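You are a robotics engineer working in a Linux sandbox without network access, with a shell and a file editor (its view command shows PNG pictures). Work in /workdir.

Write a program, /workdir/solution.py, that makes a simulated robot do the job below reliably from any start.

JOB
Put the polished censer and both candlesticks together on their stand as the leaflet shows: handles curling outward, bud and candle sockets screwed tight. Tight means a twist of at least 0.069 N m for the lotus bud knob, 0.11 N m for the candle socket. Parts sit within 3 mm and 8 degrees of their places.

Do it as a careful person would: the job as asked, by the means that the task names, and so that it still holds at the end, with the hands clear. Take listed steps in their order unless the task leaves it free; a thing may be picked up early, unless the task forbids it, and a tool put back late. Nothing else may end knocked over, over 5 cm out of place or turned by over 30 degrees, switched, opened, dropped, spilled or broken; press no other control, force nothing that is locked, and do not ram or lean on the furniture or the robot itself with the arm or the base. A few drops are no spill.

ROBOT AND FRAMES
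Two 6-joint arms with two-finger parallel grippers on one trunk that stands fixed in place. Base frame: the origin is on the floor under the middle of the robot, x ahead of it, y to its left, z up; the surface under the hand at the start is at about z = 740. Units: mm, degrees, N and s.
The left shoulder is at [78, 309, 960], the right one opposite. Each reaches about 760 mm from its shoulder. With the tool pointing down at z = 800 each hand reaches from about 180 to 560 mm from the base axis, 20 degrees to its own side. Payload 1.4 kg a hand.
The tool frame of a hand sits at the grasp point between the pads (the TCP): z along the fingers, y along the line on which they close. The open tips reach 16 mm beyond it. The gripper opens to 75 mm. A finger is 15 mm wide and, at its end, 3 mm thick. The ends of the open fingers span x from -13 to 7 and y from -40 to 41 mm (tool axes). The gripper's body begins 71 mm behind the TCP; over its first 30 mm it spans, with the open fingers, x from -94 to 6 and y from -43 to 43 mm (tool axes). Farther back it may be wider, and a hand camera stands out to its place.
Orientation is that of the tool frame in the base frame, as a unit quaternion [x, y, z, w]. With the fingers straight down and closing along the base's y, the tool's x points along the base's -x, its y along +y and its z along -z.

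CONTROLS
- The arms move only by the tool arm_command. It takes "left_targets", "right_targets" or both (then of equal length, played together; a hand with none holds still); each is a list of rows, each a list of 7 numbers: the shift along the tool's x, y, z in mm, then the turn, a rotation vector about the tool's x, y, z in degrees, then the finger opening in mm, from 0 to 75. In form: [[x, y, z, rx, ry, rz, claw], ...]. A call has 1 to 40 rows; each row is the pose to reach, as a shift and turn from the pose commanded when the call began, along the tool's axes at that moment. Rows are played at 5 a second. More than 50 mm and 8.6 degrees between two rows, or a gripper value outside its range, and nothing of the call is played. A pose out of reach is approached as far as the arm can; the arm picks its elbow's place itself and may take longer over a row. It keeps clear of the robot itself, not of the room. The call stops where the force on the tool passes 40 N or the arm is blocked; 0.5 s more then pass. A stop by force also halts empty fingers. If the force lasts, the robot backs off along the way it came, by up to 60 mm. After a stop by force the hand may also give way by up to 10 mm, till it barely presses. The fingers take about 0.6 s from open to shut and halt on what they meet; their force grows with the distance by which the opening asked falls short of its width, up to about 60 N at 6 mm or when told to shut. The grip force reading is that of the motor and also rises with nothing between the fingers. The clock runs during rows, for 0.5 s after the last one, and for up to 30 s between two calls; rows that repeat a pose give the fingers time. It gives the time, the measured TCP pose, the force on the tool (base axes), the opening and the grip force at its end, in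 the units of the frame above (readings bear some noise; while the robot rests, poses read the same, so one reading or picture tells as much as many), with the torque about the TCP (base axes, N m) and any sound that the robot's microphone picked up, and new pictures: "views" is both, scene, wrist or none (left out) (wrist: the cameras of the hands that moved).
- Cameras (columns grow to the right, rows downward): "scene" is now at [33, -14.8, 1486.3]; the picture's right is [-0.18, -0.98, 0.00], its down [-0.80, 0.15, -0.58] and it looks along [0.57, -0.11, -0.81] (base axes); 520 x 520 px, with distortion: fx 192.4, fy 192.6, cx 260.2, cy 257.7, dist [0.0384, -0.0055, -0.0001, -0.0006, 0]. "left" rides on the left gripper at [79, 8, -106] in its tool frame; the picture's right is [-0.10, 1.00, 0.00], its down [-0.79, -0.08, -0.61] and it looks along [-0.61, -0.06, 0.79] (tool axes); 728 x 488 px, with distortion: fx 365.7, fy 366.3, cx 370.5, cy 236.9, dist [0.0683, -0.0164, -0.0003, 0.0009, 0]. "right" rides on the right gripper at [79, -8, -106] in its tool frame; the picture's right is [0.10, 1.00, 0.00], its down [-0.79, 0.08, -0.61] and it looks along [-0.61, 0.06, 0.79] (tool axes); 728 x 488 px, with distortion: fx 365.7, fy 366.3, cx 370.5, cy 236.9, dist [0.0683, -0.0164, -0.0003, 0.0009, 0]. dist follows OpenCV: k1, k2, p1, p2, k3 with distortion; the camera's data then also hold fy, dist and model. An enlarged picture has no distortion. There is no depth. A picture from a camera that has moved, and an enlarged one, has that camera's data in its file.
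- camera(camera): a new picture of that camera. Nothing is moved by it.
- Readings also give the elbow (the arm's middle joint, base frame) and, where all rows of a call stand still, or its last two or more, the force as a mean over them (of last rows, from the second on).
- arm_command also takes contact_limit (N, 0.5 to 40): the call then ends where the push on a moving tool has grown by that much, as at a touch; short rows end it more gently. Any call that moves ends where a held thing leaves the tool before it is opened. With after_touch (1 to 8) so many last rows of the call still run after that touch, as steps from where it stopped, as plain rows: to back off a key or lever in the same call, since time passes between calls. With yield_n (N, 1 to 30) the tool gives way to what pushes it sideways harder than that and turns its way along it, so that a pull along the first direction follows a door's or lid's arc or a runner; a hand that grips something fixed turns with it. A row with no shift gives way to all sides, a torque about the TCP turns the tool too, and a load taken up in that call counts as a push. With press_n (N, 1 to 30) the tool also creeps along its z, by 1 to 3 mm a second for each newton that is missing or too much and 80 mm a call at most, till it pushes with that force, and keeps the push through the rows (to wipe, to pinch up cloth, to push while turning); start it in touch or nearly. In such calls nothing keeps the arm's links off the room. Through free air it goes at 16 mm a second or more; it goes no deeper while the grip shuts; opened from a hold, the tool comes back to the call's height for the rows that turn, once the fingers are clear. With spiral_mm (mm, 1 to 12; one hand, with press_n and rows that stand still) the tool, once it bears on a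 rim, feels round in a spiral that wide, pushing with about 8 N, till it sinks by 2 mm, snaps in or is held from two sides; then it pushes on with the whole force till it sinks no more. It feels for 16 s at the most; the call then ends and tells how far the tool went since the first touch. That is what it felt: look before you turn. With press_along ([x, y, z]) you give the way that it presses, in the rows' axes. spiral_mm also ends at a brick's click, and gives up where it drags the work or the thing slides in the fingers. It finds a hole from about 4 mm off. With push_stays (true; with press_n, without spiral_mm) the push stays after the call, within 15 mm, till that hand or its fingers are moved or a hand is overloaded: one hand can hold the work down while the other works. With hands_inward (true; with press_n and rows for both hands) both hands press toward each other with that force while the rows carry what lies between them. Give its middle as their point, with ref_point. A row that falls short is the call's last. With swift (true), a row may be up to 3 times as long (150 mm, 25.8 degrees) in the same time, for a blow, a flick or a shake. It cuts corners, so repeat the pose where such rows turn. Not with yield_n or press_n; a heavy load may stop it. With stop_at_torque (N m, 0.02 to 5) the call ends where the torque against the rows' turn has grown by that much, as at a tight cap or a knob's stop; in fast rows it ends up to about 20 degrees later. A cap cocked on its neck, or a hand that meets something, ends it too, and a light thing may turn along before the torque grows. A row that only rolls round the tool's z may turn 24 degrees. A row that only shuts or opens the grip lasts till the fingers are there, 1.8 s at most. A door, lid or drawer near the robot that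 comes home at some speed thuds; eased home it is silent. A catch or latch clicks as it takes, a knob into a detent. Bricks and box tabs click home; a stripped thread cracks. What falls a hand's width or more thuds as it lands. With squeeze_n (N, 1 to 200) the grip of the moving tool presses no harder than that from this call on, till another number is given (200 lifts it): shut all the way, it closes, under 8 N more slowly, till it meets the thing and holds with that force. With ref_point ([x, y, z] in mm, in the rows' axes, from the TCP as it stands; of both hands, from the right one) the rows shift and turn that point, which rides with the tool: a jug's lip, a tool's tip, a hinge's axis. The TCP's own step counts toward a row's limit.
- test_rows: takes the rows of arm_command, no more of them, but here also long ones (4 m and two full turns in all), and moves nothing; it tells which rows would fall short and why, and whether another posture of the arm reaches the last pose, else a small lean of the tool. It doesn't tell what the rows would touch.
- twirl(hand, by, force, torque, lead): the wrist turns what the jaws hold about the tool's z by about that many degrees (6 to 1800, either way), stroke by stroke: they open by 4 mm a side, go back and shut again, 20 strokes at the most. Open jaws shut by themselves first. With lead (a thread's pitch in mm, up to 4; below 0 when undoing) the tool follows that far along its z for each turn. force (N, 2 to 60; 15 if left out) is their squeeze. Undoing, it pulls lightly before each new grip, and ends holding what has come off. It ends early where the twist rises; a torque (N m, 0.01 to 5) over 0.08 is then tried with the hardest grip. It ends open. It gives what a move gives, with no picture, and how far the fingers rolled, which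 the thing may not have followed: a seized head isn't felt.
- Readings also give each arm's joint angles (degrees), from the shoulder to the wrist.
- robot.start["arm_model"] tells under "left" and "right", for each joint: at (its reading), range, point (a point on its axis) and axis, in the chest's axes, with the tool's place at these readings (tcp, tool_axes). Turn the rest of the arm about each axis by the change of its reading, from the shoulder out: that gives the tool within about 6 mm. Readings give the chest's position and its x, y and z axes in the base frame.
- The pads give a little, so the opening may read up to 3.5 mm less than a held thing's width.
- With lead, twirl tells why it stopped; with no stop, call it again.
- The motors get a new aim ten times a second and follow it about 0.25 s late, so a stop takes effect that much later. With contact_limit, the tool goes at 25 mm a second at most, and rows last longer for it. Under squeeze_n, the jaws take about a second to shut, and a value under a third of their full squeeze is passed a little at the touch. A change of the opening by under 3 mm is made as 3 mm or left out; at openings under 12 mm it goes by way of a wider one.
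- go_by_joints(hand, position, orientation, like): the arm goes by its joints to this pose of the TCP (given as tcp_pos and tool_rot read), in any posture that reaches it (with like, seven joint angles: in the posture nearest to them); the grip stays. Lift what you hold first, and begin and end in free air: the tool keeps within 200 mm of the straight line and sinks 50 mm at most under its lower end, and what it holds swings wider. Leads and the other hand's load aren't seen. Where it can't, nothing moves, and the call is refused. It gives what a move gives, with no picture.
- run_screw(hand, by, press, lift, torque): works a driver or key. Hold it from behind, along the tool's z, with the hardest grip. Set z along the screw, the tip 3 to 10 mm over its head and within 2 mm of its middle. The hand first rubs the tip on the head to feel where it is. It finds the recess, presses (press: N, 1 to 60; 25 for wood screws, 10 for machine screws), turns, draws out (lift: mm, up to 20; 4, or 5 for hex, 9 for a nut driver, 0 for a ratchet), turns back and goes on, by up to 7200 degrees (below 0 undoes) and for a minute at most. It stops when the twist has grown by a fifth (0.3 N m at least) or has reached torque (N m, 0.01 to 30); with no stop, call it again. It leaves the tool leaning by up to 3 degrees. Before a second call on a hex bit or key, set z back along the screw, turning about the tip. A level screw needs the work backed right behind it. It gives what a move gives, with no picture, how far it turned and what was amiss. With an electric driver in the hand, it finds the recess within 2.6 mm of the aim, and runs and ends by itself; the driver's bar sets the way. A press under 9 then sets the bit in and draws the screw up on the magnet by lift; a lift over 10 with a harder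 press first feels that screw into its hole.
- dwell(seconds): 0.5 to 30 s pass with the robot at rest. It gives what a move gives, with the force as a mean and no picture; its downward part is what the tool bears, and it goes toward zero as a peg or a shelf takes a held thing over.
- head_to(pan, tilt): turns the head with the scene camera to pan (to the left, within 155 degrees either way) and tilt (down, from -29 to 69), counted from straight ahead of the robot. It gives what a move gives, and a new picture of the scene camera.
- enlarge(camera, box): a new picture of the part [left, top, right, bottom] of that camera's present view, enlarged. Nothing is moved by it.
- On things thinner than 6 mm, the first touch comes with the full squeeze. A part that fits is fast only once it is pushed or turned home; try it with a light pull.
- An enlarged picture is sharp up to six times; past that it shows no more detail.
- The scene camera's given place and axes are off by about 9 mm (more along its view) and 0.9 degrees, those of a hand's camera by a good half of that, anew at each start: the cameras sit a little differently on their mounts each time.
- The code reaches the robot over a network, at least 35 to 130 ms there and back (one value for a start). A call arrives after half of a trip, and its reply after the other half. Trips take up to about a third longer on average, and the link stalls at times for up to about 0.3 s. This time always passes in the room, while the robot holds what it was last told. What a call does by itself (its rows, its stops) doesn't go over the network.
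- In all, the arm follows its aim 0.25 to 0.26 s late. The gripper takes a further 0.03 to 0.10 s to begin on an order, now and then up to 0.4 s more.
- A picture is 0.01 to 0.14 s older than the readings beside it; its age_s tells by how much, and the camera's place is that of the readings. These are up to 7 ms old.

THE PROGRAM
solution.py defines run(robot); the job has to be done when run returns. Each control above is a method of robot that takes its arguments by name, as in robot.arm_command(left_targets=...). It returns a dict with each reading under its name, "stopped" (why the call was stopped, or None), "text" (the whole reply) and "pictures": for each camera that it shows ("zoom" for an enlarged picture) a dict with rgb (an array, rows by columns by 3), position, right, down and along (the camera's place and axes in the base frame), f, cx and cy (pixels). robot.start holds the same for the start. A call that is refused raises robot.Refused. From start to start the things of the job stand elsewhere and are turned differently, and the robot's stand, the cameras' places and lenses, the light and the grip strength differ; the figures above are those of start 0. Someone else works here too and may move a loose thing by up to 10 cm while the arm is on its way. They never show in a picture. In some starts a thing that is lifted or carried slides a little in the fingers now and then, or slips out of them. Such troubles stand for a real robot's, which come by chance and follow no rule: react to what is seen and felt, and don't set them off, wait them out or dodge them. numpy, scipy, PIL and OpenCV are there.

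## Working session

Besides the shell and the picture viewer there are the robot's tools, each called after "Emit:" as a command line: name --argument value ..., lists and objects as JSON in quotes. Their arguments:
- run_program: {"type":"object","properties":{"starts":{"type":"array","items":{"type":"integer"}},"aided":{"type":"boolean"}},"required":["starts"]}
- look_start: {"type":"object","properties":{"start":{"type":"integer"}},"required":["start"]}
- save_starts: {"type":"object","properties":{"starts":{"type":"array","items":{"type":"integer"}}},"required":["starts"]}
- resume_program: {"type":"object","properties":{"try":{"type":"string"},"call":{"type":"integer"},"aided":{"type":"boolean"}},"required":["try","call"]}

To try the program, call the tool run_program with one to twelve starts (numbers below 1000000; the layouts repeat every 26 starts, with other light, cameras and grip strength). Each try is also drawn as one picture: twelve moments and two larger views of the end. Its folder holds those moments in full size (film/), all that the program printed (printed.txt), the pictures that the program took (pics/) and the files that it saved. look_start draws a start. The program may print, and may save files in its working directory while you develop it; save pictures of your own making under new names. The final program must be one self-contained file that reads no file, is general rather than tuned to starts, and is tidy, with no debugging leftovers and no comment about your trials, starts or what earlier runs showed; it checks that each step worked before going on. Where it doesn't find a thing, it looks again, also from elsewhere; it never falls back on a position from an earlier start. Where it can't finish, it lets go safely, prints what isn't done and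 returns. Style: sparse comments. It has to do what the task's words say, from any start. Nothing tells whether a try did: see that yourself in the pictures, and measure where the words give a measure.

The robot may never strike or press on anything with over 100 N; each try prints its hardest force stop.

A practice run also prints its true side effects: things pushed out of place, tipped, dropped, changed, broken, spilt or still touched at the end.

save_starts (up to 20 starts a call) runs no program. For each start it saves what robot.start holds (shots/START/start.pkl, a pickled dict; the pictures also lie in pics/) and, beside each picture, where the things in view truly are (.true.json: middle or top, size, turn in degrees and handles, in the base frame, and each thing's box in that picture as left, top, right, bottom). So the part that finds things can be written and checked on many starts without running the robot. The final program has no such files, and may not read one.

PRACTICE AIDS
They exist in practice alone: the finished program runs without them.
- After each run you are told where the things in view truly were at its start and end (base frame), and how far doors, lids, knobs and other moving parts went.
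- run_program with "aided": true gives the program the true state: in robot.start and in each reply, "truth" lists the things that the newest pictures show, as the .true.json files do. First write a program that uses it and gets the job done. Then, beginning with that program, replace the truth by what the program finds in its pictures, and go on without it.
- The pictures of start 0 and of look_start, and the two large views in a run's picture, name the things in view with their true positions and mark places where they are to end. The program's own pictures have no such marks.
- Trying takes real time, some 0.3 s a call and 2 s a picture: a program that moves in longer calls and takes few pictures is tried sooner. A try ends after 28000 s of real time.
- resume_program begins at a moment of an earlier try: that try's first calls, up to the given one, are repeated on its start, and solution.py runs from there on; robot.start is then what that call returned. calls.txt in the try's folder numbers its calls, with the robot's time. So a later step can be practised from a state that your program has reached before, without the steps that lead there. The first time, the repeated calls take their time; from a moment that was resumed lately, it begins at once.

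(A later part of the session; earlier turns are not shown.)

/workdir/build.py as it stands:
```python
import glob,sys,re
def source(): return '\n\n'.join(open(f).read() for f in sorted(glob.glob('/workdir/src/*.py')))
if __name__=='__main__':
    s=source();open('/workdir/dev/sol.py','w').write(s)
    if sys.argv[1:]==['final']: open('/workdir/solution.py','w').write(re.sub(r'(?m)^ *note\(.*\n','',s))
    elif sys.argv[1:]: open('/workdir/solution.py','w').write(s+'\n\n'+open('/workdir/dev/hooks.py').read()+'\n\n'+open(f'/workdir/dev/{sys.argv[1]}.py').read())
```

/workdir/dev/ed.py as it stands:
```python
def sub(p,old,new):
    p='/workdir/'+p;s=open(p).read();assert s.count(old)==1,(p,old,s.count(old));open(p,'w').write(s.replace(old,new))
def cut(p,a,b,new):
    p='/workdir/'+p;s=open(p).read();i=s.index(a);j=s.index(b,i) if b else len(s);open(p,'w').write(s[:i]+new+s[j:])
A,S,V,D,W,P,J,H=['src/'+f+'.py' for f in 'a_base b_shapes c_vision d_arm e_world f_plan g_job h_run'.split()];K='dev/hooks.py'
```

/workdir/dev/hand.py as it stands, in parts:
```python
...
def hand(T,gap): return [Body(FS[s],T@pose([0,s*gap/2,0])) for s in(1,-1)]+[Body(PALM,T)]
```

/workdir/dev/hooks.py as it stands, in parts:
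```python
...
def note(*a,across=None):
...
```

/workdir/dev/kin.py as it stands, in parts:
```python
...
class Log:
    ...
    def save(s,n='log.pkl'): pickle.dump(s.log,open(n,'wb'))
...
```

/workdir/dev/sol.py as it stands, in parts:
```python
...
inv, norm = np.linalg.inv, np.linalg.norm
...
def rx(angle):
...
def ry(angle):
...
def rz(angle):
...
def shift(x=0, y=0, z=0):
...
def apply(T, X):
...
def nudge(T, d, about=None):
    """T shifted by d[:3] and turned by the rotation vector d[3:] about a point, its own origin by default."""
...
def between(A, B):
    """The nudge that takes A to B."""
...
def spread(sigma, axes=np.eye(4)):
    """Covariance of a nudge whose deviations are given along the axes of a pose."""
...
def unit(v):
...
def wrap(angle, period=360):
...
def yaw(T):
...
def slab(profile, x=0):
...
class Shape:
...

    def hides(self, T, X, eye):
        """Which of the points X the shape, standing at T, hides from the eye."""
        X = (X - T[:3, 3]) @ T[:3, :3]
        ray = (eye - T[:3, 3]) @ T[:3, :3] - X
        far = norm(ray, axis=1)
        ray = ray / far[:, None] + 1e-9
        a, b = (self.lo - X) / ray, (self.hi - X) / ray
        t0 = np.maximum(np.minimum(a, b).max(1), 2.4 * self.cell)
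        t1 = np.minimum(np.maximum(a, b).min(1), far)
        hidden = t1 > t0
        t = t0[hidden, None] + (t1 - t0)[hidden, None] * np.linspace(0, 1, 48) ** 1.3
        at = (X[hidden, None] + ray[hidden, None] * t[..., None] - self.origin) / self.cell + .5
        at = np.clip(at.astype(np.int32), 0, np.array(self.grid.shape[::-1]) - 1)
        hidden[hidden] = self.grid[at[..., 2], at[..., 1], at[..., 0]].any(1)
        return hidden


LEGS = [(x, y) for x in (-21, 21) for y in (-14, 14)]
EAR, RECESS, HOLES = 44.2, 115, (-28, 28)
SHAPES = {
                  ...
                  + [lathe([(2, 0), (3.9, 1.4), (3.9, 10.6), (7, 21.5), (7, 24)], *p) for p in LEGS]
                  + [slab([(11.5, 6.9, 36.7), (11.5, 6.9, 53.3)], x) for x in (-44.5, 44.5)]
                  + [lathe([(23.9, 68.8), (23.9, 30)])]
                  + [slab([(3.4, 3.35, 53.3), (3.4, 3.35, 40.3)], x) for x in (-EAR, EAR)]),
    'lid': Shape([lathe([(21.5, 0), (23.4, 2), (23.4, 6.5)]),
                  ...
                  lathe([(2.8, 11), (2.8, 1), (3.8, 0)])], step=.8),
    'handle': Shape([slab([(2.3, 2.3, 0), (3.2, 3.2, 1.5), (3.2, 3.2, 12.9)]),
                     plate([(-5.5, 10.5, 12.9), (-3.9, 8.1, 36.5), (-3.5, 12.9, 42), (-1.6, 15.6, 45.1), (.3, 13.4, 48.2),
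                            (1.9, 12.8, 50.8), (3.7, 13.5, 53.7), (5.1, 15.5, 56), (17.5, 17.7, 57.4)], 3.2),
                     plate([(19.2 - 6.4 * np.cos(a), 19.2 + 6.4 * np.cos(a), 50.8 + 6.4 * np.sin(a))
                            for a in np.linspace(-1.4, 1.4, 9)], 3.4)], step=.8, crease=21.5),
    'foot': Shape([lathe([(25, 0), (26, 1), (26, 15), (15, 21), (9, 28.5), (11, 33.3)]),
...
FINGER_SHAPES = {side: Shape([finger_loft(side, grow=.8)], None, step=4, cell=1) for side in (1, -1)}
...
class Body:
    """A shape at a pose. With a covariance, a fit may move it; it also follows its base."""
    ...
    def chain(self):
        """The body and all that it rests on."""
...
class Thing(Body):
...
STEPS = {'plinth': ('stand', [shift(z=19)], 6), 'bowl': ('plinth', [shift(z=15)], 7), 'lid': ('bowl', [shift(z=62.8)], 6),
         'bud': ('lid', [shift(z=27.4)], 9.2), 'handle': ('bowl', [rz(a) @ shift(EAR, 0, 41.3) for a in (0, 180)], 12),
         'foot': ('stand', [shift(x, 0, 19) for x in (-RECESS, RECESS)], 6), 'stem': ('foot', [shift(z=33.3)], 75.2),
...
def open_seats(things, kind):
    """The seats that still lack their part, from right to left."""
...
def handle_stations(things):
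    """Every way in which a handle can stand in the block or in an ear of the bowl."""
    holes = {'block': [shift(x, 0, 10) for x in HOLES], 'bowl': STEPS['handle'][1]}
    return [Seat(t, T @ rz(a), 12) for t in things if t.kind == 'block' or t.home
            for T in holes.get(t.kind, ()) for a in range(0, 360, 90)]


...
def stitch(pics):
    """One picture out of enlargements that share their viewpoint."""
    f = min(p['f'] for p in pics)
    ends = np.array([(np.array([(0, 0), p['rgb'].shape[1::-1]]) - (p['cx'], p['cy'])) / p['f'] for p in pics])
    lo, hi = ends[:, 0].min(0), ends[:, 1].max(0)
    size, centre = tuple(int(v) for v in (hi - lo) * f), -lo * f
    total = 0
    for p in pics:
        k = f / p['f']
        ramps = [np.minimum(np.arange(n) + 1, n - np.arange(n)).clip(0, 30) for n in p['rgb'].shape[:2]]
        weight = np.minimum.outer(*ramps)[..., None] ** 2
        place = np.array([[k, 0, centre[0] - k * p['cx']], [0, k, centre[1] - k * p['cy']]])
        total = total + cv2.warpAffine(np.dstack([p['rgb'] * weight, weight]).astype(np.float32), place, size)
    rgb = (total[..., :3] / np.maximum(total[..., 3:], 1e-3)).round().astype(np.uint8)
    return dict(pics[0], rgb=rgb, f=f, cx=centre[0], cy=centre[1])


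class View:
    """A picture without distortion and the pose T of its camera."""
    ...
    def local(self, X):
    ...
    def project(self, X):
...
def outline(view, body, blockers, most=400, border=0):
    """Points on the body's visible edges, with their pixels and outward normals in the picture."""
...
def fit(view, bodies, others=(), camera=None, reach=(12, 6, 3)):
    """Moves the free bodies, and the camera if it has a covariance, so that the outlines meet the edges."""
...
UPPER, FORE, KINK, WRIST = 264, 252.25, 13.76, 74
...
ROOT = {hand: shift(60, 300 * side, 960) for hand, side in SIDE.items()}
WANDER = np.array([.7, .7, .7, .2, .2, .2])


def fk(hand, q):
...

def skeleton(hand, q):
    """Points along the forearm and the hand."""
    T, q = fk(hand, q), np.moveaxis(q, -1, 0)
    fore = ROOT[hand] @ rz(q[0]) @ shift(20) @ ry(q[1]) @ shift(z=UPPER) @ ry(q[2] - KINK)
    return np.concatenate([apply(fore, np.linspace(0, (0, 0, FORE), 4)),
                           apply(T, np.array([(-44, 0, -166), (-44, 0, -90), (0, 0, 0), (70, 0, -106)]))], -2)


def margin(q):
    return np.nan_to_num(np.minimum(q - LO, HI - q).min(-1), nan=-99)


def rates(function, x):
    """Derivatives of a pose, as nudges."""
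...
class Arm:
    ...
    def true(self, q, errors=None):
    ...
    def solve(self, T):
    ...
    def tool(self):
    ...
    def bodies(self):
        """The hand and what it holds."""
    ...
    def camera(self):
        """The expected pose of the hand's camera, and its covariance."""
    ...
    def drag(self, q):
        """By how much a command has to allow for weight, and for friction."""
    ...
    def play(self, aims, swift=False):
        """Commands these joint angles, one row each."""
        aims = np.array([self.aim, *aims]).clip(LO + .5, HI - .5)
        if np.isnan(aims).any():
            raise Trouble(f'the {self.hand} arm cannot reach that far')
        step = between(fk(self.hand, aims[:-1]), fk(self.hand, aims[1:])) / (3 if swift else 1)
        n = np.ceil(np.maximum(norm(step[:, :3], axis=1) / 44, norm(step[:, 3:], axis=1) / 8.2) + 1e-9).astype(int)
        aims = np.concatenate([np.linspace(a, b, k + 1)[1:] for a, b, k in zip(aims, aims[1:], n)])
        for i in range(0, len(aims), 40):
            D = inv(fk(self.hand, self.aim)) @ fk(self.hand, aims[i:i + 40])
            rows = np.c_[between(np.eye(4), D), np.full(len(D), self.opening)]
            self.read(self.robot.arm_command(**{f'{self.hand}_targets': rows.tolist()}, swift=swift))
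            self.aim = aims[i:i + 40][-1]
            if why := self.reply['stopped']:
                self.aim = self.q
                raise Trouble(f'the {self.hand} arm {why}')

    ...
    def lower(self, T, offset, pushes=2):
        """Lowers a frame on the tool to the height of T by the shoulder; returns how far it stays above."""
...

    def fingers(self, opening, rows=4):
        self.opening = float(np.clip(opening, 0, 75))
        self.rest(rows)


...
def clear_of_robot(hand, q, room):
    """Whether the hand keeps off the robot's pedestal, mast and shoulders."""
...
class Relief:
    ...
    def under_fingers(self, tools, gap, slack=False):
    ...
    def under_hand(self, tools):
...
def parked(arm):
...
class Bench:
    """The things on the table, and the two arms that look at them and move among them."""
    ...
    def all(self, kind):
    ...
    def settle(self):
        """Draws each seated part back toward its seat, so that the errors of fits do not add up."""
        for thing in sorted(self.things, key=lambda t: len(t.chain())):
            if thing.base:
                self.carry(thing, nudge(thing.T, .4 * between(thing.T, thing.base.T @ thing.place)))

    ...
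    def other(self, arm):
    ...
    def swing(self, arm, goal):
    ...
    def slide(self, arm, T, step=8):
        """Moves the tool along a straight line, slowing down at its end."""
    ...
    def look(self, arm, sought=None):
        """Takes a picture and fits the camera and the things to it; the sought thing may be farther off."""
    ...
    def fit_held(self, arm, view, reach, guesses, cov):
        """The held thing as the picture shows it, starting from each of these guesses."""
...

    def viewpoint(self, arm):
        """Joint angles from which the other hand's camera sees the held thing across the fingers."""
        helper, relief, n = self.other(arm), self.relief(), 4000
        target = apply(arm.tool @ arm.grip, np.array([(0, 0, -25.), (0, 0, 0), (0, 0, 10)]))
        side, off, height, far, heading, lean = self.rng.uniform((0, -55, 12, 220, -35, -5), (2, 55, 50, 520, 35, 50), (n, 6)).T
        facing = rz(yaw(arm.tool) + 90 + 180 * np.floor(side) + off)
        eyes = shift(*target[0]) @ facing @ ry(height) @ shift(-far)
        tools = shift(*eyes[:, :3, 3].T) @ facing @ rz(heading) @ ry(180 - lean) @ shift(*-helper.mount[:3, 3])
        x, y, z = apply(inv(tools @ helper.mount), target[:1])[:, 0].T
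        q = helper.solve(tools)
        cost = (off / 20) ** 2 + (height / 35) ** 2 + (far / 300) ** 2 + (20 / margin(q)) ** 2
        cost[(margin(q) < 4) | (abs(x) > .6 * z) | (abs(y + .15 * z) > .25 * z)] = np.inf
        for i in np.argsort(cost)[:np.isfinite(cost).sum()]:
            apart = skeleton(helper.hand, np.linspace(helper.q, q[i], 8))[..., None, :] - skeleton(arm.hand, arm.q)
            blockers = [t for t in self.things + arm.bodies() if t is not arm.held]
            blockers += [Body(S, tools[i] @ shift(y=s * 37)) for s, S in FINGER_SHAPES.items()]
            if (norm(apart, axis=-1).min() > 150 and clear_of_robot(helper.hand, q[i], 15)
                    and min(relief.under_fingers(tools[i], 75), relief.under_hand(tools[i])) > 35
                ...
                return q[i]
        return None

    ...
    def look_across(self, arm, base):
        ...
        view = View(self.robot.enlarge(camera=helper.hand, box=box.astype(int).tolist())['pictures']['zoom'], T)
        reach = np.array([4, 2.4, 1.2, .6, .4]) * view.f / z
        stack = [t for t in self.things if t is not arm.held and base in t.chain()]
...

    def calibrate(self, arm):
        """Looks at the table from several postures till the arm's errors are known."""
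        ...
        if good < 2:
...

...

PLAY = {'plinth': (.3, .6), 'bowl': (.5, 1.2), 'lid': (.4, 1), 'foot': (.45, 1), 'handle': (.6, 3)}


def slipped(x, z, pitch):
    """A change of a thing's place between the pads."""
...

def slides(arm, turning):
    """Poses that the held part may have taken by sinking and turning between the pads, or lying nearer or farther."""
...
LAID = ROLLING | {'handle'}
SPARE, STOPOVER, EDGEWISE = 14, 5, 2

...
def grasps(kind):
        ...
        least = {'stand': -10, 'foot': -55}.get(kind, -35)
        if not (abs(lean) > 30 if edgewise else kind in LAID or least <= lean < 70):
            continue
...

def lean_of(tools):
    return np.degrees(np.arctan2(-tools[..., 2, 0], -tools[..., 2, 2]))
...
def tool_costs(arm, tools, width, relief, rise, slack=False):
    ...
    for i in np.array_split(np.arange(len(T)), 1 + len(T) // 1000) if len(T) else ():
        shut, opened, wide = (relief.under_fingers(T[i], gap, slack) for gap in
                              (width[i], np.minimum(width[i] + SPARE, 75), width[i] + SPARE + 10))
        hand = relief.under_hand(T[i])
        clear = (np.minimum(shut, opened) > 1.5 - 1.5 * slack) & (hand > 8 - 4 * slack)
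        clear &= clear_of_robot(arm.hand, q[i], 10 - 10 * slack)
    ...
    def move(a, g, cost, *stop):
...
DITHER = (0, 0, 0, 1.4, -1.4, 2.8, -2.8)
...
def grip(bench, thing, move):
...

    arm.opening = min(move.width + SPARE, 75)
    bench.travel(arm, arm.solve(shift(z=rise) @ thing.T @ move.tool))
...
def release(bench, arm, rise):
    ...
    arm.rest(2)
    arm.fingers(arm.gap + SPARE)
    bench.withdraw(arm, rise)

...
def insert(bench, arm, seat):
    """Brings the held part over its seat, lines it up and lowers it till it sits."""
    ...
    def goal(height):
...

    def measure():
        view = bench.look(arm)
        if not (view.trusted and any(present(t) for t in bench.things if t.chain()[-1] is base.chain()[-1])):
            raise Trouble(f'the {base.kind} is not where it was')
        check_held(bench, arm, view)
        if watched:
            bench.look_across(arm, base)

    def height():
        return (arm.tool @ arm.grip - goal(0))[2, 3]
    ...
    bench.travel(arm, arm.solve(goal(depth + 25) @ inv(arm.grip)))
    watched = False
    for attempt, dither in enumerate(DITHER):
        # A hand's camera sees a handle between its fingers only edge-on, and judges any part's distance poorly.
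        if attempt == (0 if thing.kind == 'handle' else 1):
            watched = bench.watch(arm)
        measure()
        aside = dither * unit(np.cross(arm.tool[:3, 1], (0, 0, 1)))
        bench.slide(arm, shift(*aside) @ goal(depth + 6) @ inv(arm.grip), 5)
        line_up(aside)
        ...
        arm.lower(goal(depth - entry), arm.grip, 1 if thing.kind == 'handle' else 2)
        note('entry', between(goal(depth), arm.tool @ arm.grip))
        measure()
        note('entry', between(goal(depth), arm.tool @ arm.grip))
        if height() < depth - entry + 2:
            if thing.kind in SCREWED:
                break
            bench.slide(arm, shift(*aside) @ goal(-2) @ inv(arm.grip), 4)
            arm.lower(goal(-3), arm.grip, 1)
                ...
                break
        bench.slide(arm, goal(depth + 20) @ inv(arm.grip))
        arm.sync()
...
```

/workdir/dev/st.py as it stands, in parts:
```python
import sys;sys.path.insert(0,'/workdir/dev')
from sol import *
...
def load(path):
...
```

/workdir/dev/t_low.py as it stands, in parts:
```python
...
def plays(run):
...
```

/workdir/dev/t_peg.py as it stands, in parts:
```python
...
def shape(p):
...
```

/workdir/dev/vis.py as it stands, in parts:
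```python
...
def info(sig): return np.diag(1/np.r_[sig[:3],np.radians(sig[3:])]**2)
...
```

```bash
cd /workdir
cat > /tmp/e.py <<'E'
import sys;sys.path.insert(0,'/workdir/dev')
from ed import *
sub(S,"EAR, RECESS, HOLES = 44.2, 115, (-28, 28)","EAR, PEG, RECESS, HOLES = 44, 12.3, 115, (-28, 28)")
sub(S,"[slab([(11.5, 6.9, 36.7), (11.5, 6.9, 53.3)], x) for x in (-44.5, 44.5)]","[slab([(11.9, 7, 36.4), (11.9, 7, 52.7)], x) for x in (-EAR, EAR)]")
sub(S,"[slab([(3.4, 3.35, 53.3), (3.4, 3.35, 40.3)], x)","[slab([(3.4, 3.3, 52.7), (3.4, 3.3, 40)], x)")
sub(S,"slab([(2.3, 2.3, 0), (3.2, 3.2, 1.5), (3.2, 3.2, 12.9)])","slab([(2, 2, 0), (2.9, 2.9, 1.3), (2.9, 2.9, PEG)])")
sub(S,"(-5.5, 10.5, 12.9), (-3.9, 8.1, 36.5)","(-5.7, 10.7, PEG), (-3.9, 7.9, 36.5)")
sub(S,"(17.5, 17.7, 57.4)], 3.2)","(17.5, 17.7, 57.4)], 2.9)")
sub(S,"np.linspace(-1.4, 1.4, 9)], 3.4)","np.linspace(-1.4, 1.4, 9)], 3.2)")
sub(S,"shift(EAR, 0, 41.3) for a in (0, 180)], 12)","shift(EAR, 0, 52.7 - PEG) for a in (0, 180)], PEG)")
sub(S,"[shift(x, 0, 10) for x in HOLES]","[shift(x, 0, 22 - PEG) for x in HOLES]")
sub(S,"T @ rz(a), 12) for t","T @ rz(a), PEG) for t")

cut(D,"def skeleton(hand, q):","def margin(q)",'''def skeleton(hand, q):
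    """The centres of balls, as wide as GIRTH, that cover the arm and the hand."""
    T, q = fk(hand, q), np.moveaxis(q, -1, 0)
    fore = ROOT[hand] @ rz(q[0]) @ shift(20) @ ry(q[1]) @ shift(z=UPPER)
    return np.concatenate([apply(fore, np.array([(0, 0, -UPPER / 2)])),
                           apply(fore @ ry(q[2] - KINK), np.linspace(0, (0, 0, FORE), 4)),
                           apply(T, np.array([(-44, 0, -166), (-44, 0, -90), (0, 0, 0), (70, 0, -106)]))], -2)


''')
sub(D,"WANDER = np.array([.7, .7, .7, .2, .2, .2])\n","WANDER = np.array([.7, .7, .7, .2, .2, .2])\nGIRTH = np.array([95, 95, 90, 90, 90, 100, 100, 75, 75])\n")
sub(D,"""            if why := self.reply['stopped']:
""","""            if why := self.reply['stopped'] or 'out of reach' in self.reply['text'] and 'fell short':
""")
sub(D,"    def fingers(self, opening, rows=4):",'''    def scrub(self, offset, radius):
        """Rubs a frame on the tool to and fro, sideways by the azimuth and lengthwise by the wrist."""
        J = rates(lambda x: self.true(x) @ offset, self.q)[:2]
        sweep = np.interp(np.arange(25), [0, 6, 18, 24], [0, 1, -1, 0])
        path = np.zeros((25, 6))
        path[:, 0], path[:, 3] = np.resize([0, 1, 1, 0, -1, -1], 25), sweep
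        path *= radius / (norm(J, axis=0) + 1e-9)
        lead = np.sign(np.diff(path, axis=0, prepend=0)) * self.drag(self.q)[1]
        self.play([*(self.aim + path + lead), self.aim])

    def fingers(self, opening, rows=4):''')

sub(W,"nudge(thing.T, .4 * between(thing.T, thing.base.T @ thing.place))","nudge(thing.T, SETTLING * between(thing.T, thing.base.T @ thing.place))")
sub(W,"PLAY = {'plinth'","SETTLING = np.array([.4, .4, .4, .4, .4, .05])\nPLAY = {'plinth'")
cut(W,"    def viewpoint(self, arm):","    def calibrate(self, arm):",'''    def viewpoint(self, arm, seat, doubt):
        """Joint angles from which the other hand's camera does most to settle the doubt about the held part's place."""
        helper, relief, n = self.other(arm), self.relief(), 6000
        held = arm.tool @ arm.grip
        targets = np.r_[apply(seat.pose, np.array([(0, 0, seat.depth + 3)])), apply(held, np.array([(0, 0, 3), (0, 0, 13)]))]
        way, height, far, heading, lean = self.rng.uniform((0, 17, 220, -35, -5), (360, 50, 520, 35, 50), (n, 5)).T
        eyes = shift(*targets[0]) @ rz(way) @ ry(height) @ shift(-far)
        tools = shift(*eyes[:, :3, 3].T) @ rz(way + heading) @ ry(180 - lean) @ shift(*-helper.mount[:3, 3])
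        x, y, z = apply(inv(tools @ helper.mount), targets[:1])[:, 0].T
        q, left = helper.solve(tools), inv(inv(doubt) + sight_info(eyes[:, :3, 3] - targets[0]))
        cost = 6 * np.sqrt(left[:, 0, 0] + left[:, 1, 1]) + (15 / margin(q)) ** 2 + (15 / height) ** 2 + far / 400
        cost[(margin(q) < 4) | (abs(x) > .6 * z) | (abs(y + .15 * z) > .25 * z)] = np.inf
        seated = arm.solve(shift(*(seat.pose - held)[:3, 3]) @ arm.tool)
        busy = skeleton(arm.hand, np.array([arm.q, seated]))[:, None, None]
        for i in np.argsort(cost)[:np.isfinite(cost).sum()]:
            path = np.linspace([helper.q, parked(helper)], q[i], 9)[1:].reshape(-1, 6)
            apart = norm(skeleton(helper.hand, path)[:, :, None] - busy, axis=-1) - GIRTH - GIRTH[:, None]
            blockers = [t for t in self.things + arm.bodies() if t is not arm.held]
            blockers += [Body(S, tools[i] @ shift(y=s * 37)) for s, S in FINGER_SHAPES.items()]
            if (apart.min() > 0 and clear_of_robot(helper.hand, q[i], 15)
                    and min(relief.under_fingers(tools[i], 75), relief.under_hand(tools[i])) > 35
                    and not any(b.shape.hides(b.T, targets, eyes[i, :3, 3]).any() for b in blockers)):
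                note('viewpoint', helper.hand, wrap(way[i] - yaw(arm.tool) - 90, 180), height[i], far[i], q[i].round(), np.sqrt(np.diag(left[i])))
                return q[i]
        return None

    def watch(self, arm, seat):
        """Measures the held part against its seat with the other hand's camera, from two sides if it can."""
        helper, doubt, watching = self.other(arm), spread((2, 1, 2, 0, 0, 0), arm.tool)[:3, :3], False
        for _ in range(2):
            q = self.viewpoint(arm, seat, doubt)
            if q is not None:
                helper.opening, poses = 75, [t.T for t in self.things]
                self.swing(helper, q)
                trusted = self.look(helper).trusted
                for thing, T in zip(self.things, poses):
                    thing.T = T
                if watching := trusted and self.look_across(arm, seat, doubt):
                    doubt = inv(inv(doubt) + sight_info((helper.tool @ helper.mount - arm.held.T)[:3, 3]))
        return watching

    def look_across(self, arm, seat, doubt=np.eye(3)):
        """Corrects the held part's place by how it stands to its seat in the other hand's enlarged picture."""
        helper, held = self.other(arm), arm.tool @ arm.grip
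        T, hands = helper.tool @ helper.mount, arm.bodies() + helper.bodies()
        x, y, z = apply(inv(T), apply(held, np.array([0, 0, 10])))
        centre, half = (370, 237) + 366 * np.array([x, y]) / z, 366 * 65 / z
        box = np.r_[centre - half, centre + half].clip(0, (728, 488) * 2)
        view = View(self.robot.enlarge(camera=helper.hand, box=box.astype(int).tolist())['pictures']['zoom'], T)
        reach, whole = np.array([4, 2.4, 1.2, .6, .4]) * view.f / z, view.valid
        stack = [t for t in self.things if t is not arm.held and seat.base in t.chain()]
        for thing in stack:
            thing.cov = None
        fit(view, stack, hands, spread((1.5, 1.5, .5, .1, .1, .1), T), reach)
        coarse = view.T
        mouth = view.project(apply(seat.pose, np.array([0, 0, seat.depth])))
        view.valid = whole & (norm(np.indices(view.size).T - mouth, axis=-1) < (arm.held.shape.hi[1] + 16) * view.f / z)
        fit(view, stack, hands, spread((1, 1, .1, .01, .01, .01), T), reach[1:])
        view.valid, info = whole, sight_info((view.T - held)[:3, 3])
        cov = block_diag(18 * info / info.trace() + np.eye(3) / 1e3, spread((0, 0, 0, .7, 2.5, .7), arm.tool)[3:, 3:])
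        best = self.fit_held(arm, view, reach, [held], cov)
        if best.score < .45:
            best = self.fit_held(arm, view, reach, [held, *slides(arm, True)], cov)
        d = between(held, best.T)
        d[:3] = inv(inv(doubt) + info) @ info @ d[:3]
        note('across', seat.base.score, best.score, round(best.seen), between(T, coarse)[:3].round(1), between(coarse, view.T)[:3].round(1), 'd', (d.reshape(2, 3) @ held[:3, :3]).ravel().round(1), across=(view, stack + [best], arm))
        if sound := seat.base.score > .2 and best.score > .35:
            arm.grip = arm.gripped = inv(arm.tool) @ nudge(held, d)
        return sound

''')
sub(W,"def slipped(x, z, pitch):",'''def sight_info(sight):
    """What a picture tells about the place of a point that lies so far, and that way, from its camera."""
    way = unit(sight)
    return (np.eye(3) - way[..., None] * way[..., None, :]) * (1500 / norm(sight, axis=-1)[..., None, None]) ** 2


def slipped(x, z, pitch):''')

sub(P,"SPARE, STOPOVER, EDGEWISE = 14, 5, 2","SPARE, STOPOVER, EDGEWISE = 14, 5, 10")
sub(P,"abs(lean) > 30 if edgewise","abs(lean) > 50 if edgewise")
sub(P,"def lean_of(tools):",'''def opened(width):
    """How far the fingers open round a part. A handle that is taken by its edges needs room for its curl."""
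    return np.where(abs(width - 12.5) < 3.5, 56, np.minimum(width + SPARE, 75))


def lean_of(tools):''')
sub(P,"""        shut, opened, wide = (relief.under_fingers(T[i], gap, slack) for gap in
                              (width[i], np.minimum(width[i] + SPARE, 75), width[i] + SPARE + 10))
""","""        shut, free, wide = (relief.under_fingers(T[i], gap, slack) for gap in
                            (width[i], opened(width[i]), width[i] + SPARE + 10))
""")
sub(P,"np.minimum(shut, opened)","np.minimum(shut, free)")
sub(J,"arm.opening = min(move.width + SPARE, 75)","arm.opening = float(opened(move.width))")
sub(J,"    arm.fingers(arm.gap + SPARE)\n","    arm.fingers(opened(arm.gap))\n")
sub(J,"""    def measure():
        view = bench.look(arm)
""","""    def measure():
        if watched and bench.look_across(arm, seat):
            return
        view = bench.look(arm)
""")
sub(J,"""        if watched:
            bench.look_across(arm, base)

""","\n")
cut(J,"    watched = False\n    for attempt","        aside = dither",'''    for attempt, dither in enumerate(DITHER):
        watched = False
        measure()
        # A hand's camera sees a handle between its fingers only edge-on, and judges any part's distance poorly.
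        if attempt or thing.kind == 'handle':
            watched = bench.watch(arm, seat)
''')
sub(J,"""        note('entry', between(goal(depth), arm.tool @ arm.grip))
        measure()
""","""        note('entry', between(goal(depth), arm.tool @ arm.grip))
        if thing.kind == 'handle' and height() > depth - entry + 2:
            arm.scrub(arm.grip, 1.8)
            note('scrub', between(goal(depth), arm.tool @ arm.grip))
            arm.lower(goal(depth - entry), arm.grip, 0)
        measure()
""")
sub(J,"bench.slide(arm, goal(depth + 20) @ inv(arm.grip))","bench.slide(arm, goal(depth + 22) @ inv(arm.grip))")
E
python /tmp/e.py; python build.py; cat > dev/t_watch.py <<'E'
from st import *
import glob
from t_low import plays
sol.note=lambda *a,**k: print('   ',*[round(x) if isinstance(x,float) else x for x in a]) if a[0]=='viewpoint' else None
for run in sys.argv[1:]:
    P=plays(run);last=-99
    states=sorted((pickle.load(open(f,'rb'))['n'],f) for f in glob.glob(f'/workdir/runs/{run}/state_*.pkl'))
    for p in P:
        if p['by'][:4]==['follow','swing','travel'] and p['held'] in('handle','socket','bud') and p['n']>last+3:
            last=p['n'];b=load([f for n,f in states if n<p['n']][-1]);arm=b.arms[p['hand']=='right']
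            arm.q,arm.grip,arm.gap=p['q'],p['grip'],p['gap'];H=arm.tool@arm.grip
            seats=handle_stations(b.things) if p['held']=='handle' else open_seats(b.things,p['held'])
            seat=min(seats,key=lambda s:norm((s.pose-H)[:3,3]))
            if norm((seat.pose-H)[:2,3])>12: continue
            arm.held=[t for t in b.all(p['held']) if not t.home][0];arm.held.base=None
            h=b.other(arm);h.q=parked(h);doubt=spread((2,1,2,0,0,0),arm.tool)[:3,:3]
            print(run,p['n'],p['held'],seat.base.kind,p['hand']);t=time.time()
            for _ in range(2):
                q=b.viewpoint(arm,seat,doubt)
                if q is not None: h.q=q;doubt=inv(inv(doubt)+sight_info((h.tool@h.mount-H)[:3,3]))
            if time.time()-t>3: print('   time',time.time()-t)
E
cd dev; OPENBLAS_NUM_THREADS=1 python t_watch.py 043_start11 043_start12 043_start14 2>&1 | sed 's/  */ /g' | tr '\n' ' ' | sed 's/043_/\n/g; s/viewpoint//g' | cut -c1-230
```

```text
Traceback (most recent call last):  File "/workdir/dev/t_watch.py", line 10, in <module>  last=p['n'];b=load([f for n,f in states if n<p['n']][-1]);arm=b.arms[p['hand']=='right']  ~~~~~~~~~~~~~~~~~~~~~~~~~~~~~~~~~^^^^ IndexError: 
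```

```bash
cd /workdir/dev; sed -i "s/if p\['by'\]\[:4\]==/if p['n']>states[0][0] and p['by'][:4]==/" t_watch.py; OPENBLAS_NUM_THREADS=1 python t_watch.py 043_start11 043_start12 043_start14 2>&1 | sed 's/  */ /g' | tr '\n' ' ' | sed 's/043_/\n/g; s/viewpoint//g' | cut -c1-230
```

```text
start11 221 bud lid right   left -55 19 368 [-8. 37. 65. 80. 27. 92.] [0.38 1.37 0.54]   left -52 22 410 [ 0. 37. 54. 81. 40. 77.] [0.28 1.22 0.46] 
start11 329 handle bowl left   right 19 34 350 [ 47. -14. 120. 52. 18. 48.] [0.94 0.38 0.7 ]   right 57 29 365 [ 16. -25. 130. 48. -27. -42.] [0.39 0.3 0.31] 
start11 520 handle block left   right 5 31 389 [53. 48. 54. 45. 3. 11.] [0.52 0.88 0.65]   right 37 20 356 [ 40. 67. 32. 53. -35. -48.] [0.2 0.53 0.29] 
start11 621 handle bowl left   right 26 38 387 [ 42. -16. 113. 60. 10. 31.] [0.91 0.5 0.84]   right 72 27 364 [ 2. -7. 119. 62. -36. -80.] [0.29 0.33 0.3 ] 
start11 792 handle block left 
start11 838 handle bowl left   right 26 38 387 [ 42. -16. 113. 60. 10. 31.] [0.91 0.5 0.84]   right 73 27 364 [ 2. -7. 119. 62. -36. -80.] [0.29 0.33 0.3 ] 
start12 343 bud lid left 
start12 454 handle bowl left   right 35 36 374 [ 63. -1. 103. 63. 25. 58.] [0.93 0.57 0.82]   right 76 22 376 [ 33. -16. 132. 41. -36. -56.] [0.31 0.36 0.29] 
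start12 508 handle bowl left   right 43 35 429 [68. 11. 88. 67. 17. 45.] [0.92 0.73 0.84]   right 49 18 410 [ 78. -11. 134. 9. 17. 14.] [0.7 0.6 0.46] 
start12 668 handle block left   right -11 32 397 [ 42. 42. 61. 52. -28. -47.] [0.38 0.94 0.68]   right -52 24 450 [61. 31. 87. 48. 22. 55.] [0.32 0.42 0.32] 
start12 726 handle bowl left   right 43 35 429 [68. 11. 88. 67. 17. 45.] [0.92 0.73 0.84]   right 49 18 410 [ 78. -11. 134. 9. 17. 14.] [0.7 0.61 0.46] 
start12 893 handle block left   right -12 32 397 [ 42. 42. 61. 52. -28. -47.] [0.38 0.94 0.68]   right -51 23 406 [62. 35. 85. 29. 22. 31.] [0.32 0.4 0.3 ] 
start12 954 handle bowl left   right 39 27 417 [ 81. -0. 107. 42. 40. 46.] [0.96 0.68 0.65]   right 43 39 437 [68. 8. 82. 69. 25. 45.] [0.71 0.53 0.55] 
start12 1388 socket foot left   right 43 19 367 [ 8. 15. 97. 58. -35. -75.] [0.29 1.21 0.49]   right 46 28 369 [ 13. 26. 75. 65. -16. -52.] [0.22 0.95 0.42] 
start12 1503 socket foot left Traceback (most recent call last):  File "/workdir/dev/t_watch.py", line 13, in <module>  seat=min(seats,key=lambda s:norm((s.pose-H)[:3,3])) ValueError: min() iterable argument is empty 
```

```bash
cd /workdir; cat > /tmp/e.py <<'E'
import sys;sys.path.insert(0,'/workdir/dev')
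from ed import *
cut(W,"    def viewpoint(self, arm, seat, doubt):","    def watch(self",'''    def viewpoint(self, arm, seat, doubt):
        """Joint angles from which the other hand's camera does most to settle the doubt about the held part's place."""
        helper, relief, held = self.other(arm), self.relief(), arm.tool @ arm.grip
        mouth = apply(seat.pose, np.array([0, 0, seat.depth + 3]))
        way, height, far, roll, aside, up = self.rng.uniform((0, 17, 220, -80, -30, 10), (360, 52, 540, 80, 30, 26), (12000, 6)).T
        eyes = shift(*mouth) @ rz(way) @ ry(height) @ shift(-far) @ ry(90) @ rz(90 + roll) @ ry(aside) @ rx(-up)
        tools, eyes = eyes @ inv(helper.mount), eyes[:, :3, 3]
        q, left = helper.solve(tools), inv(inv(doubt) + sight_info(eyes - mouth))
        cost = 6 * np.sqrt(left[:, 0, 0] + left[:, 1, 1]) + (15 / margin(q)) ** 2 + (15 / height) ** 2 + far / 400
        ok = np.flatnonzero(margin(q) > 4)
        ok = ok[clear_of_robot(helper.hand, q[ok], 15) & (relief.under_fingers(tools[ok], 75) > 35) & (relief.under_hand(tools[ok]) > 35)]
        for body, X in product(set(self.things + arm.bodies()) - {arm.held}, [mouth, *apply(held, np.array([(0, 0, 3), (0, 0, 13)]))]):
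            ok = ok[~body.shape.hides(body.T, eyes[ok], X)]
        busy = skeleton(arm.hand, np.array([arm.q, arm.solve(shift(*(seat.pose - held)[:3, 3]) @ arm.tool)]))[:, None, None]
        for i in ok[np.argsort(cost[ok])]:
            path = np.linspace([helper.q, parked(helper)], q[i], 9)[1:].reshape(-1, 6)
            if (norm(skeleton(helper.hand, path)[:, :, None] - busy, axis=-1) > GIRTH + GIRTH[:, None]).all():
                note('viewpoint', helper.hand, len(ok), wrap(way[i] - yaw(arm.tool) - 90, 180), height[i], far[i], q[i].round(), np.sqrt(np.diag(left[i])))
                return q[i]
        return None

''')
E
python /tmp/e.py; python build.py; cd dev; sed -i 's/            seat=min(seats/            if not seats: continue\n            seat=min(seats/' t_watch.py
OPENBLAS_NUM_THREADS=1 python - <<'E'
from st import *
C=ry(30)@shift(-300)@ry(90)@rz(90)@ry(20)@rx(-15);print(apply(inv(C),np.zeros(3)),C[:3,:3])
E
OPENBLAS_NUM_THREADS=1 python t_watch.py 043_start11 043_start12 043_start14 043_start0 2>&1 | sed 's/  */ /g' | tr '\n' ' ' | sed 's/043_/\n/g; s/viewpoint//g' | cut -c1-230
```

```text
[-102.61  -72.96  272.3 ] [[-0.3   0.27  0.92]
 [ 0.94 -0.09  0.33]
 [ 0.17  0.96 -0.23]]

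start11 221 bud lid right   left 224 -48 20 354 [ 1. 0. 118. 19. 60. 79.] [0.25 1.27 0.51]   left 251 -58 35 407 [-7. 13. 80. 47. 37. 85.] [0.2 0.74 0.38] 
start11 329 handle bowl left   right 2174 18 46 429 [ 26. -38. 127. 32. -27. 67.] [0.89 0.38 0.99]   right 2154 77 27 315 [ 8. -9. 126. 53. -39. -96.] [0.23 0.31 0.27] 
start11 520 handle block left   right 1030 -10 39 340 [ 46. 52. 63. 44. -19. 87.] [0.68 0.72 0.82]   right 996 59 36 432 [ 34. 49. 59. 7. -45. -81.] [0.21 0.3 0.28] 
start11 621 handle bowl left   right 2164 30 46 363 [ 4. -24. 127. 47. -24. 62.] [0.85 0.53 1.04]   right 2141 90 32 387 [ -9. -6. 112. 41. -55. -84.] [0.23 0.29 0.31] 
start11 792 handle block left 
start11 838 handle bowl left   right 2167 31 46 363 [ 4. -24. 127. 47. -24. 62.] [0.85 0.54 1.05]   right 2142 90 32 387 [ -9. -6. 112. 41. -55. -84.] [0.23 0.29 0.3 ] 
start12 343 bud lid left   right 163 46 22 359 [ 17. 11. 119. -13. -66. -87.] [0.59 1.13 0.55]   right 190 50 39 417 [ 25. 32. 45. 71. -41. -97.] [0.36 0.64 0.4 ] 
start12 454 handle bowl left   right 2103 33 38 346 [ 51. -18. 132. 35. 7. 89.] [0.93 0.53 0.84]   right 2029 -85 39 369 [ 38. 2. 104. 67. -12. -93.] [0.24 0.27 0.28] 
start12 508 handle bowl left   right 611 36 42 450 [ 61. -6. 103. 57. 2. 89.] [0.9 0.6 0.99]   right 652 51 19 395 [ 82. -11. 135. 7. 54. 17.] [0.54 0.46 0.41] 
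start12 668 handle block left   right 945 -4 35 391 [ 40. 37. 73. 19. -8. -40.] [0.3 0.95 0.72]   right 974 -46 33 335 [44. 35. 93. 10. -0. 72.] [0.28 0.36 0.32] 
start12 726 handle bowl left   right 650 36 42 450 [ 61. -6. 103. 57. 2. 89.] [0.89 0.6 0.99]   right 694 62 48 475 [ 78. -1. 90. 41. 44. -43.] [0.54 0.49 0.69] 
start12 893 handle block left   right 954 -5 35 391 [ 40. 37. 73. 19. -8. -40.] [0.3 0.95 0.72]   right 985 -60 37 376 [53. 40. 69. 50. 11. 81.] [0.26 0.31 0.3 ] 
start12 954 handle bowl left   right 665 36 42 450 [ 61. -6. 103. 57. 2. 89.] [0.9 0.6 0.99]   right 710 67 51 471 [ 35. 17. 66. 66. -50. 31.] [0.47 0.46 0.65] 
start12 1388 socket foot left   right 363 53 42 416 [ 15. 4. 82. 55. -32. -83.] [0.44 1.13 1.1 ]   right 327 44 20 352 [ 5. 20. 88. 54. -43. -52.] [0.22 0.68 0.41] 
start12 1503 socket foot left   right 191 -55 40 459 [70. 4. 85. 47. 10. 82.] [1.11 0.61 1.06]   right 232 -54 18 308 [ 68. 19. 102. 32. 31. 83.] [0.69 0.4 0.38] 
start14 241 bud lid right   left 250 -44 23 346 [ 1. 10. 101. 44. 57. 74.] [0.23 1.22 0.56]   left 228 -65 34 377 [-1. 29. 60. 65. 60. 94.] [0.19 0.63 0.35] 
start14 367 handle bowl left   right 2222 12 47 342 [ 30. -19. 122. 50. 3. 87.] [0.89 0.29 1.01]   right 2232 67 38 248 [ 37. -8. 136. 29. -10. -90.] [0.21 0.23 0.27] 
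start14 622 handle bowl left   right 2204 12 47 342 [ 30. -19. 122. 50. 3. 87.] [0.89 0.29 1. ]   right 2220 67 38 248 [ 37. -8. 136. 29. -10. -90.] [0.21 0.23 0.27] 
start14 781 handle bowl left   right 2212 12 41 316 [ 29. -11. 127. 46. -2. 82.] [0.92 0.28 0.85]   right 2271 78 23 285 [ 12. -2. 129. 32. -37. -83.] [0.19 0.21 0.19] 
start14 866 handle block left   right 726 38 26 494 [71. 20. 93. 37. 28. 68.] [0.86 0.82 0.65]   right 646 -85 30 515 [ 34. 31. 74. 38. -35. -79.] [0.29 0.45 0.33] 
start14 926 handle bowl left   right 1208 26 42 344 [ 38. 1. 107. 51. -0. 64.] [0.88 0.5 0.93]   right 1374 59 49 323 [ 54. 4. 104. 58. -0. -65.] [0.35 0.33 0.47] 
start14 1276 socket foot right   left 300 47 41 521 [-67. -13. 91. 53. -14. -79.] [1.13 0.39 1.03]   left 375 46 17 337 [-66. 9. 106. 53. -40. -81.] [0.76 0.25 0.38] 
start14 1407 socket foot left   right 506 -50 37 382 [53. 1. 96. 61. 8. 77.] [1.11 0.53 0.94]   right 513 -66 19 398 [ 84. -3. 119. 27. 44. 94.] [0.73 0.27 0.42] 
start0 340 bud lid left   right 203 58 24 361 [ 20. 35. 66. 47. -66. -102.] [0.9 1.11 0.66]   right 194 55 27 393 [ 17. 21. 92. 16. -68. -106.] [0.75 0.98 0.56] 
start0 441 handle bowl left   right 2260 26 49 455 [ 59. -10. 100. 46. -5. 72.] [0.86 0.45 1.1 ]   right 2215 89 35 360 [ 45. -15. 130. 25. -10. -85.] [0.23 0.33 0.34] 
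start0 667 handle block left 
start0 733 handle bowl left   right 2228 39 48 356 [ 42. -4. 112. 50. -9. 76.] [0.83 0.61 1.13]   right 2168 -81 25 368 [ 24. -5. 126. 13. -33. -68.] [0.2 0.29 0.27] 
start0 796 handle block left   right 847 -6 38 393 [ 39. 57. 39. 55. -6. -89.] [0.29 0.93 0.78]   right 881 -56 32 365 [40. 42. 79. 21. -5. 67.] [0.27 0.34 0.31] 
start0 851 handle bowl left   right 616 40 47 462 [ 56. -13. 106. 38. -1. 79.] [0.84 0.67 1.13]   right 681 49 20 410 [ 77. -3. 120. 39. 49. 38.] [0.51 0.47 0.44] 
start0 1209 socket foot right   left 339 -42 35 365 [ -1. -11. 109. 41. 42. 70.] [0.25 1.13 0.82]   left 322 -57 41 387 [ -2. -4. 100. 46. 48. 104.] [0.22 0.8 0.61] 
start0 1344 socket foot left   right 185 -53 34 404 [70. 7. 91. 48. 18. 82.] [1.12 0.66 0.9 ]   right 181 -63 17 373 [ 83. 14. 106. 32. 40. 97.] [0.79 0.4 0.43] 
```

```bash
cd /workdir/dev; cat > t_across.py <<'E'
from st import *
from PIL import Image,ImageDraw
from types import SimpleNamespace as NS
got={}
def nt(*a,across=None):
    if across: got['v']=across;print(*[round(x,2) if isinstance(x,float) else x for x in a[1:]])
sol.note=nt
def go(path):
    d=pickle.load(open(path,'rb'));b=Bench.__new__(Bench)
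    ts=[Thing(k,T) for k,T in d['bodies']];held=ts[-1]
    for t in ts[1:-1]: t.base=ts[0]
    base=[t for t in ts if t.kind in('bowl','block')][0]
    for t in ts[:-1]: t.base=None if t is base else base
    base.home=True;b.things=ts
    seat=min(handle_stations([base]),key=lambda s:norm((s.pose-held.T)[:3,3]))
    g=inv(d['tool'])@held.T
    arm=NS(tool=d['tool'],grip=g,gripped=g,held=held,mount=shift(79,0,-106),bodies=lambda:[Body(S,d['tool']@shift(y=s*d['gap']/2)) for s,S in FINGER_SHAPES.items()]+[held])
    helper=NS(tool=d['T'],mount=np.eye(4),bodies=lambda:[],hand='x');b.arms=[arm,helper]
    b.robot=NS(enlarge=lambda **k:dict(pictures=dict(zoom=dict(rgb=d['rgb'],f=d['f'],cx=d['c'][0],cy=d['c'][1]))))
    b.look_across(arm,seat);v,bodies,_=got['v'];H=arm.tool@arm.grip
    tip=apply(inv(seat.pose),H[:3,3])-(0,0,PEG);s=unit(apply(inv(seat.pose),v.T[:3,3]));print('    on rim',(tip-s*tip[2]/s[2])[:2].round(1))
    u=v.project(H[:3,3]);r=17*v.f/v.local(H[:3,3])[2];out=360
    im=Image.fromarray(d['rgb']).transform((out,out),Image.EXTENT,(u[0]-r+.5,u[1]-r+.5,u[0]+r+.5,u[1]+r+.5),Image.BICUBIC).point(lambda x:255*(x/255)**.7);dr=ImageDraw.Draw(im)
    for x in bodies:
        for p in outline(v,x,bodies,3000).u:
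            X,Y=(p-u+r)*out/2/r;dr.ellipse((X-1,Y-1,X+1,Y+1),fill=(255,0,255))
    return im
fs=sys.argv[1:];M=Image.new('RGB',(1440,360*((len(fs)+3)//4)))
for i,f in enumerate(fs):
    r,c=f.split(':');M.paste(go(f'/workdir/runs/{r}/across{int(c):04d}.pkl'),(360*(i%4),360*(i//4)))
M.save('/tmp/m.jpg',quality=92)
E
OPENBLAS_NUM_THREADS=1 python t_across.py 043_start14:457 043_start0:600 043_start14:718 043_start0:529 043_start12:533 043_start12:748 043_start12:977 043_start11:1069
```

```text
0.61 0.59 510 [ 0.  -0.1 -0. ] [0.4 0.3 1.1] d [ 0.1  0.4  1.  -0.  -0.4  0.1]
    on rim [ 0.7 -0.4]
0.51 0.53 554 [ 0.1 -0.1 -0. ] [ 0.2 -0.5  0.5] d [ 0.4  0.5  0.8  0.3  0.2 -0.2]
    on rim [-0.8  0.6]
0.58 0.52 444 [ 0.1  0.1 -0.4] [0.4 0.2 0.7] d [-0.6  0.7  1.3  0.   0.   0. ]
    on rim [-1.3  0.5]
0.44 0.63 551 [0.1 0.  0.1] [0.4 0.3 1.1] d [-0.4  0.5  1.6  0.8  0.5 -0.3]
    on rim [0.5 1.5]
0.61 0.6 453 [-0.  -0.2 -0.3] [-0.2  0.8 -0.9] d [ 0.5  0.6 -0.5 -0.   0.7 -0.1]
    on rim [0.8 1.1]
0.53 0.63 504 [ 0.   0.1 -0.1] [-0.2  0.5 -0.6] d [ 0.5  0.2  0.1  0.   0.4 -0.2]
    on rim [-0.7  1.6]
0.35 0.7 459 [ 0.1  0.2 -0.2] [-0.1  0.  -0.2] d [ 0.1  0.1 -0.1  0.1 -0.1  0. ]
    on rim [0.7 0.5]
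0.84 0.62 560 [-0.  -0.2  0. ] [ 0.  -0.1 -0. ] d [-0.1 -0.1 -0.  -0.4  0.2 -0.1]
    on rim [ 54.3 -50.5]
```

View /tmp/m.jpg

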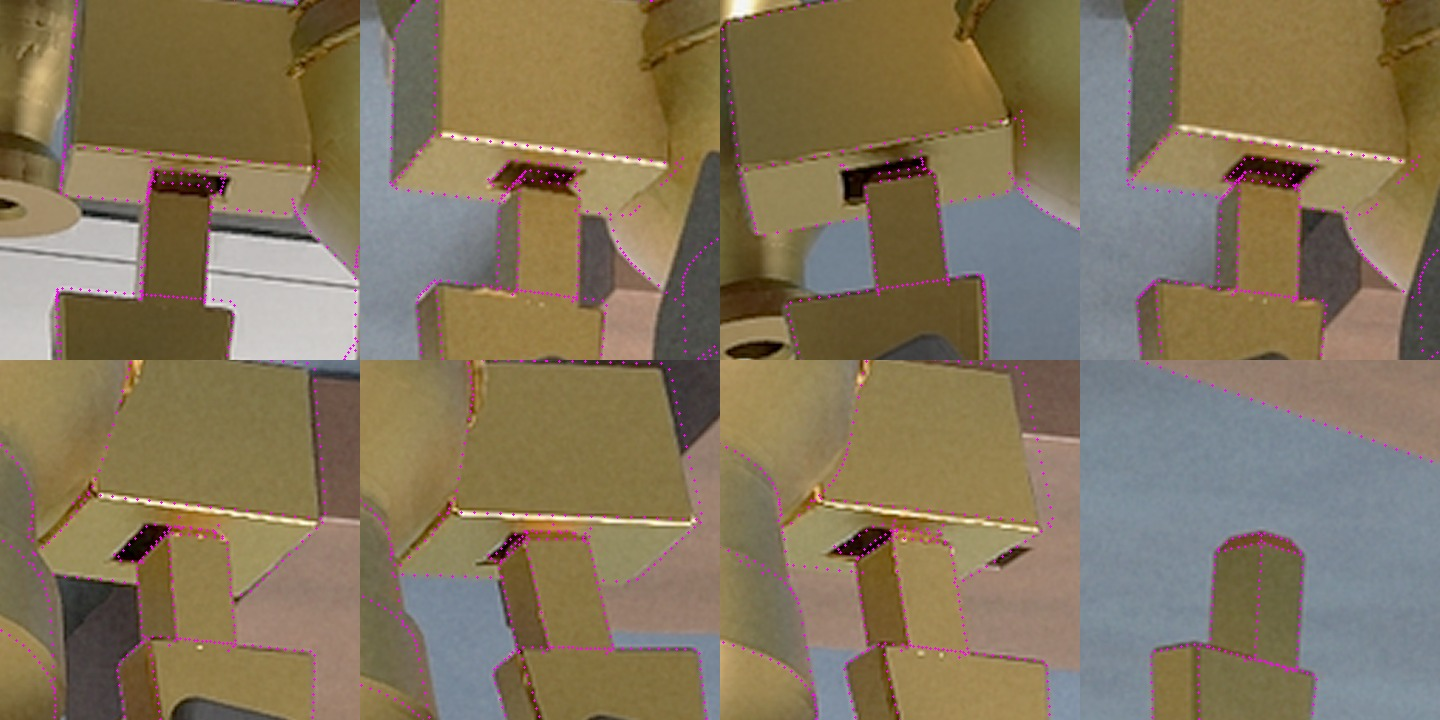

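```bash
cd /workdir; cat > /tmp/e.py <<'E'
import sys;sys.path.insert(0,'/workdir/dev')
from ed import *
sub(S,"    def hides(self, T, X, eye):",'''    def around(self, X, radius):
        """The shape with only those of its edges that lie near a point."""
        part, near = copy(self), norm(self.points - X, axis=1) < radius
        for name in 'points', 'tangent', 'face_a', 'face_b', 'length', 'tinted', 'sharp':
            setattr(part, name, getattr(self, name)[near])
        return part

    def hides(self, T, X, eye):''')
sub(W,"reach, whole = np.array([4, 2.4, 1.2, .6, .4]) * view.f / z, view.valid","reach = np.array([4, 2.4, 1.2, .6, .4]) * view.f / z")
cut(W,"        coarse = view.T\n","        cov = block_diag(18",'''        mouth = seat.base.shape.around(apply(seat.T, np.array([0, 0, seat.depth])), arm.held.shape.hi[1] + 12)
        mouth, coarse, found = Body(mouth, seat.base.T), view.T, []
        for x, y in product((-1.6, 0, 1.6), repeat=2):
            view.T = coarse @ shift(x, y)
            fit(view, [mouth], stack + hands, spread((1, 1, .1, .01, .01, .01), T), reach[2:])
            found.append((mouth.score - .02 * norm((view.T - coarse)[:3, 3]), view.T))
        score, view.T = max(found, key=lambda pair: pair[0])
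        if score < .35:
            view.T = coarse
        info = sight_info((view.T - held)[:3, 3])
''')
sub(W,"note('across', seat.base.score, best.score,","note('across', seat.base.score, score, best.score,")
E
python /tmp/e.py; python build.py; cd dev; time OPENBLAS_NUM_THREADS=1 python t_across.py 043_start14:457 043_start0:600 043_start14:718 043_start0:529 043_start12:533 043_start12:748 043_start12:977 043_start11:1069
```

```text
0.32 0.56 0.58 512 [ 0.  -0.1 -0. ] [0.4 0.2 1.2] d [ 0.2  0.4  1.1 -0.  -0.3  0.1]
    on rim [ 0.8 -0.2]
0.36 0.55 0.53 557 [ 0.1 -0.1 -0. ] [ 0.2 -0.7  0.7] d [ 0.6  0.6  0.9  0.3  0.2 -0.2]
    on rim [-0.7  1.1]
0.31 0.57 0.52 444 [ 0.1  0.1 -0.4] [0.5 0.3 0.6] d [-0.7  0.6  1.2  0.  -0.   0. ]
    on rim [-1.4  0.3]
0.28 0.5 0.63 546 [0.1 0.  0.1] [0.4 0.2 1.4] d [-0.4  0.6  1.9  0.8  0.5 -0.3]
    on rim [0.4 2.1]
0.32 0.62 0.59 461 [-0.  -0.2 -0.3] [-0.2  1.  -0.9] d [ 0.6  0.7 -0.5 -0.   0.7 -0.2]
    on rim [0.9 1.1]
0.28 0.59 0.63 504 [ 0.   0.1 -0.1] [-0.2  0.5 -0.6] d [ 0.5  0.2  0.1  0.   0.4 -0.2]
    on rim [-0.7  1.5]
0.3 0.56 0.68 472 [ 0.1  0.2 -0.2] [-0.2  0.4 -0.4] d [ 0.4  0.4 -0.3  0.   0.1  0. ]
    on rim [0.8 1.1]
0.78 0.69 0.62 557 [-0.  -0.2  0. ] [-0.   0.1 -0.1] d [-0.1 -0.1 -0.  -0.4  0.2 -0.1]
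    on rim [ 54.3 -50.5]
real	0m2.347s
user	0m2.245s
sys	0m0.100s
```

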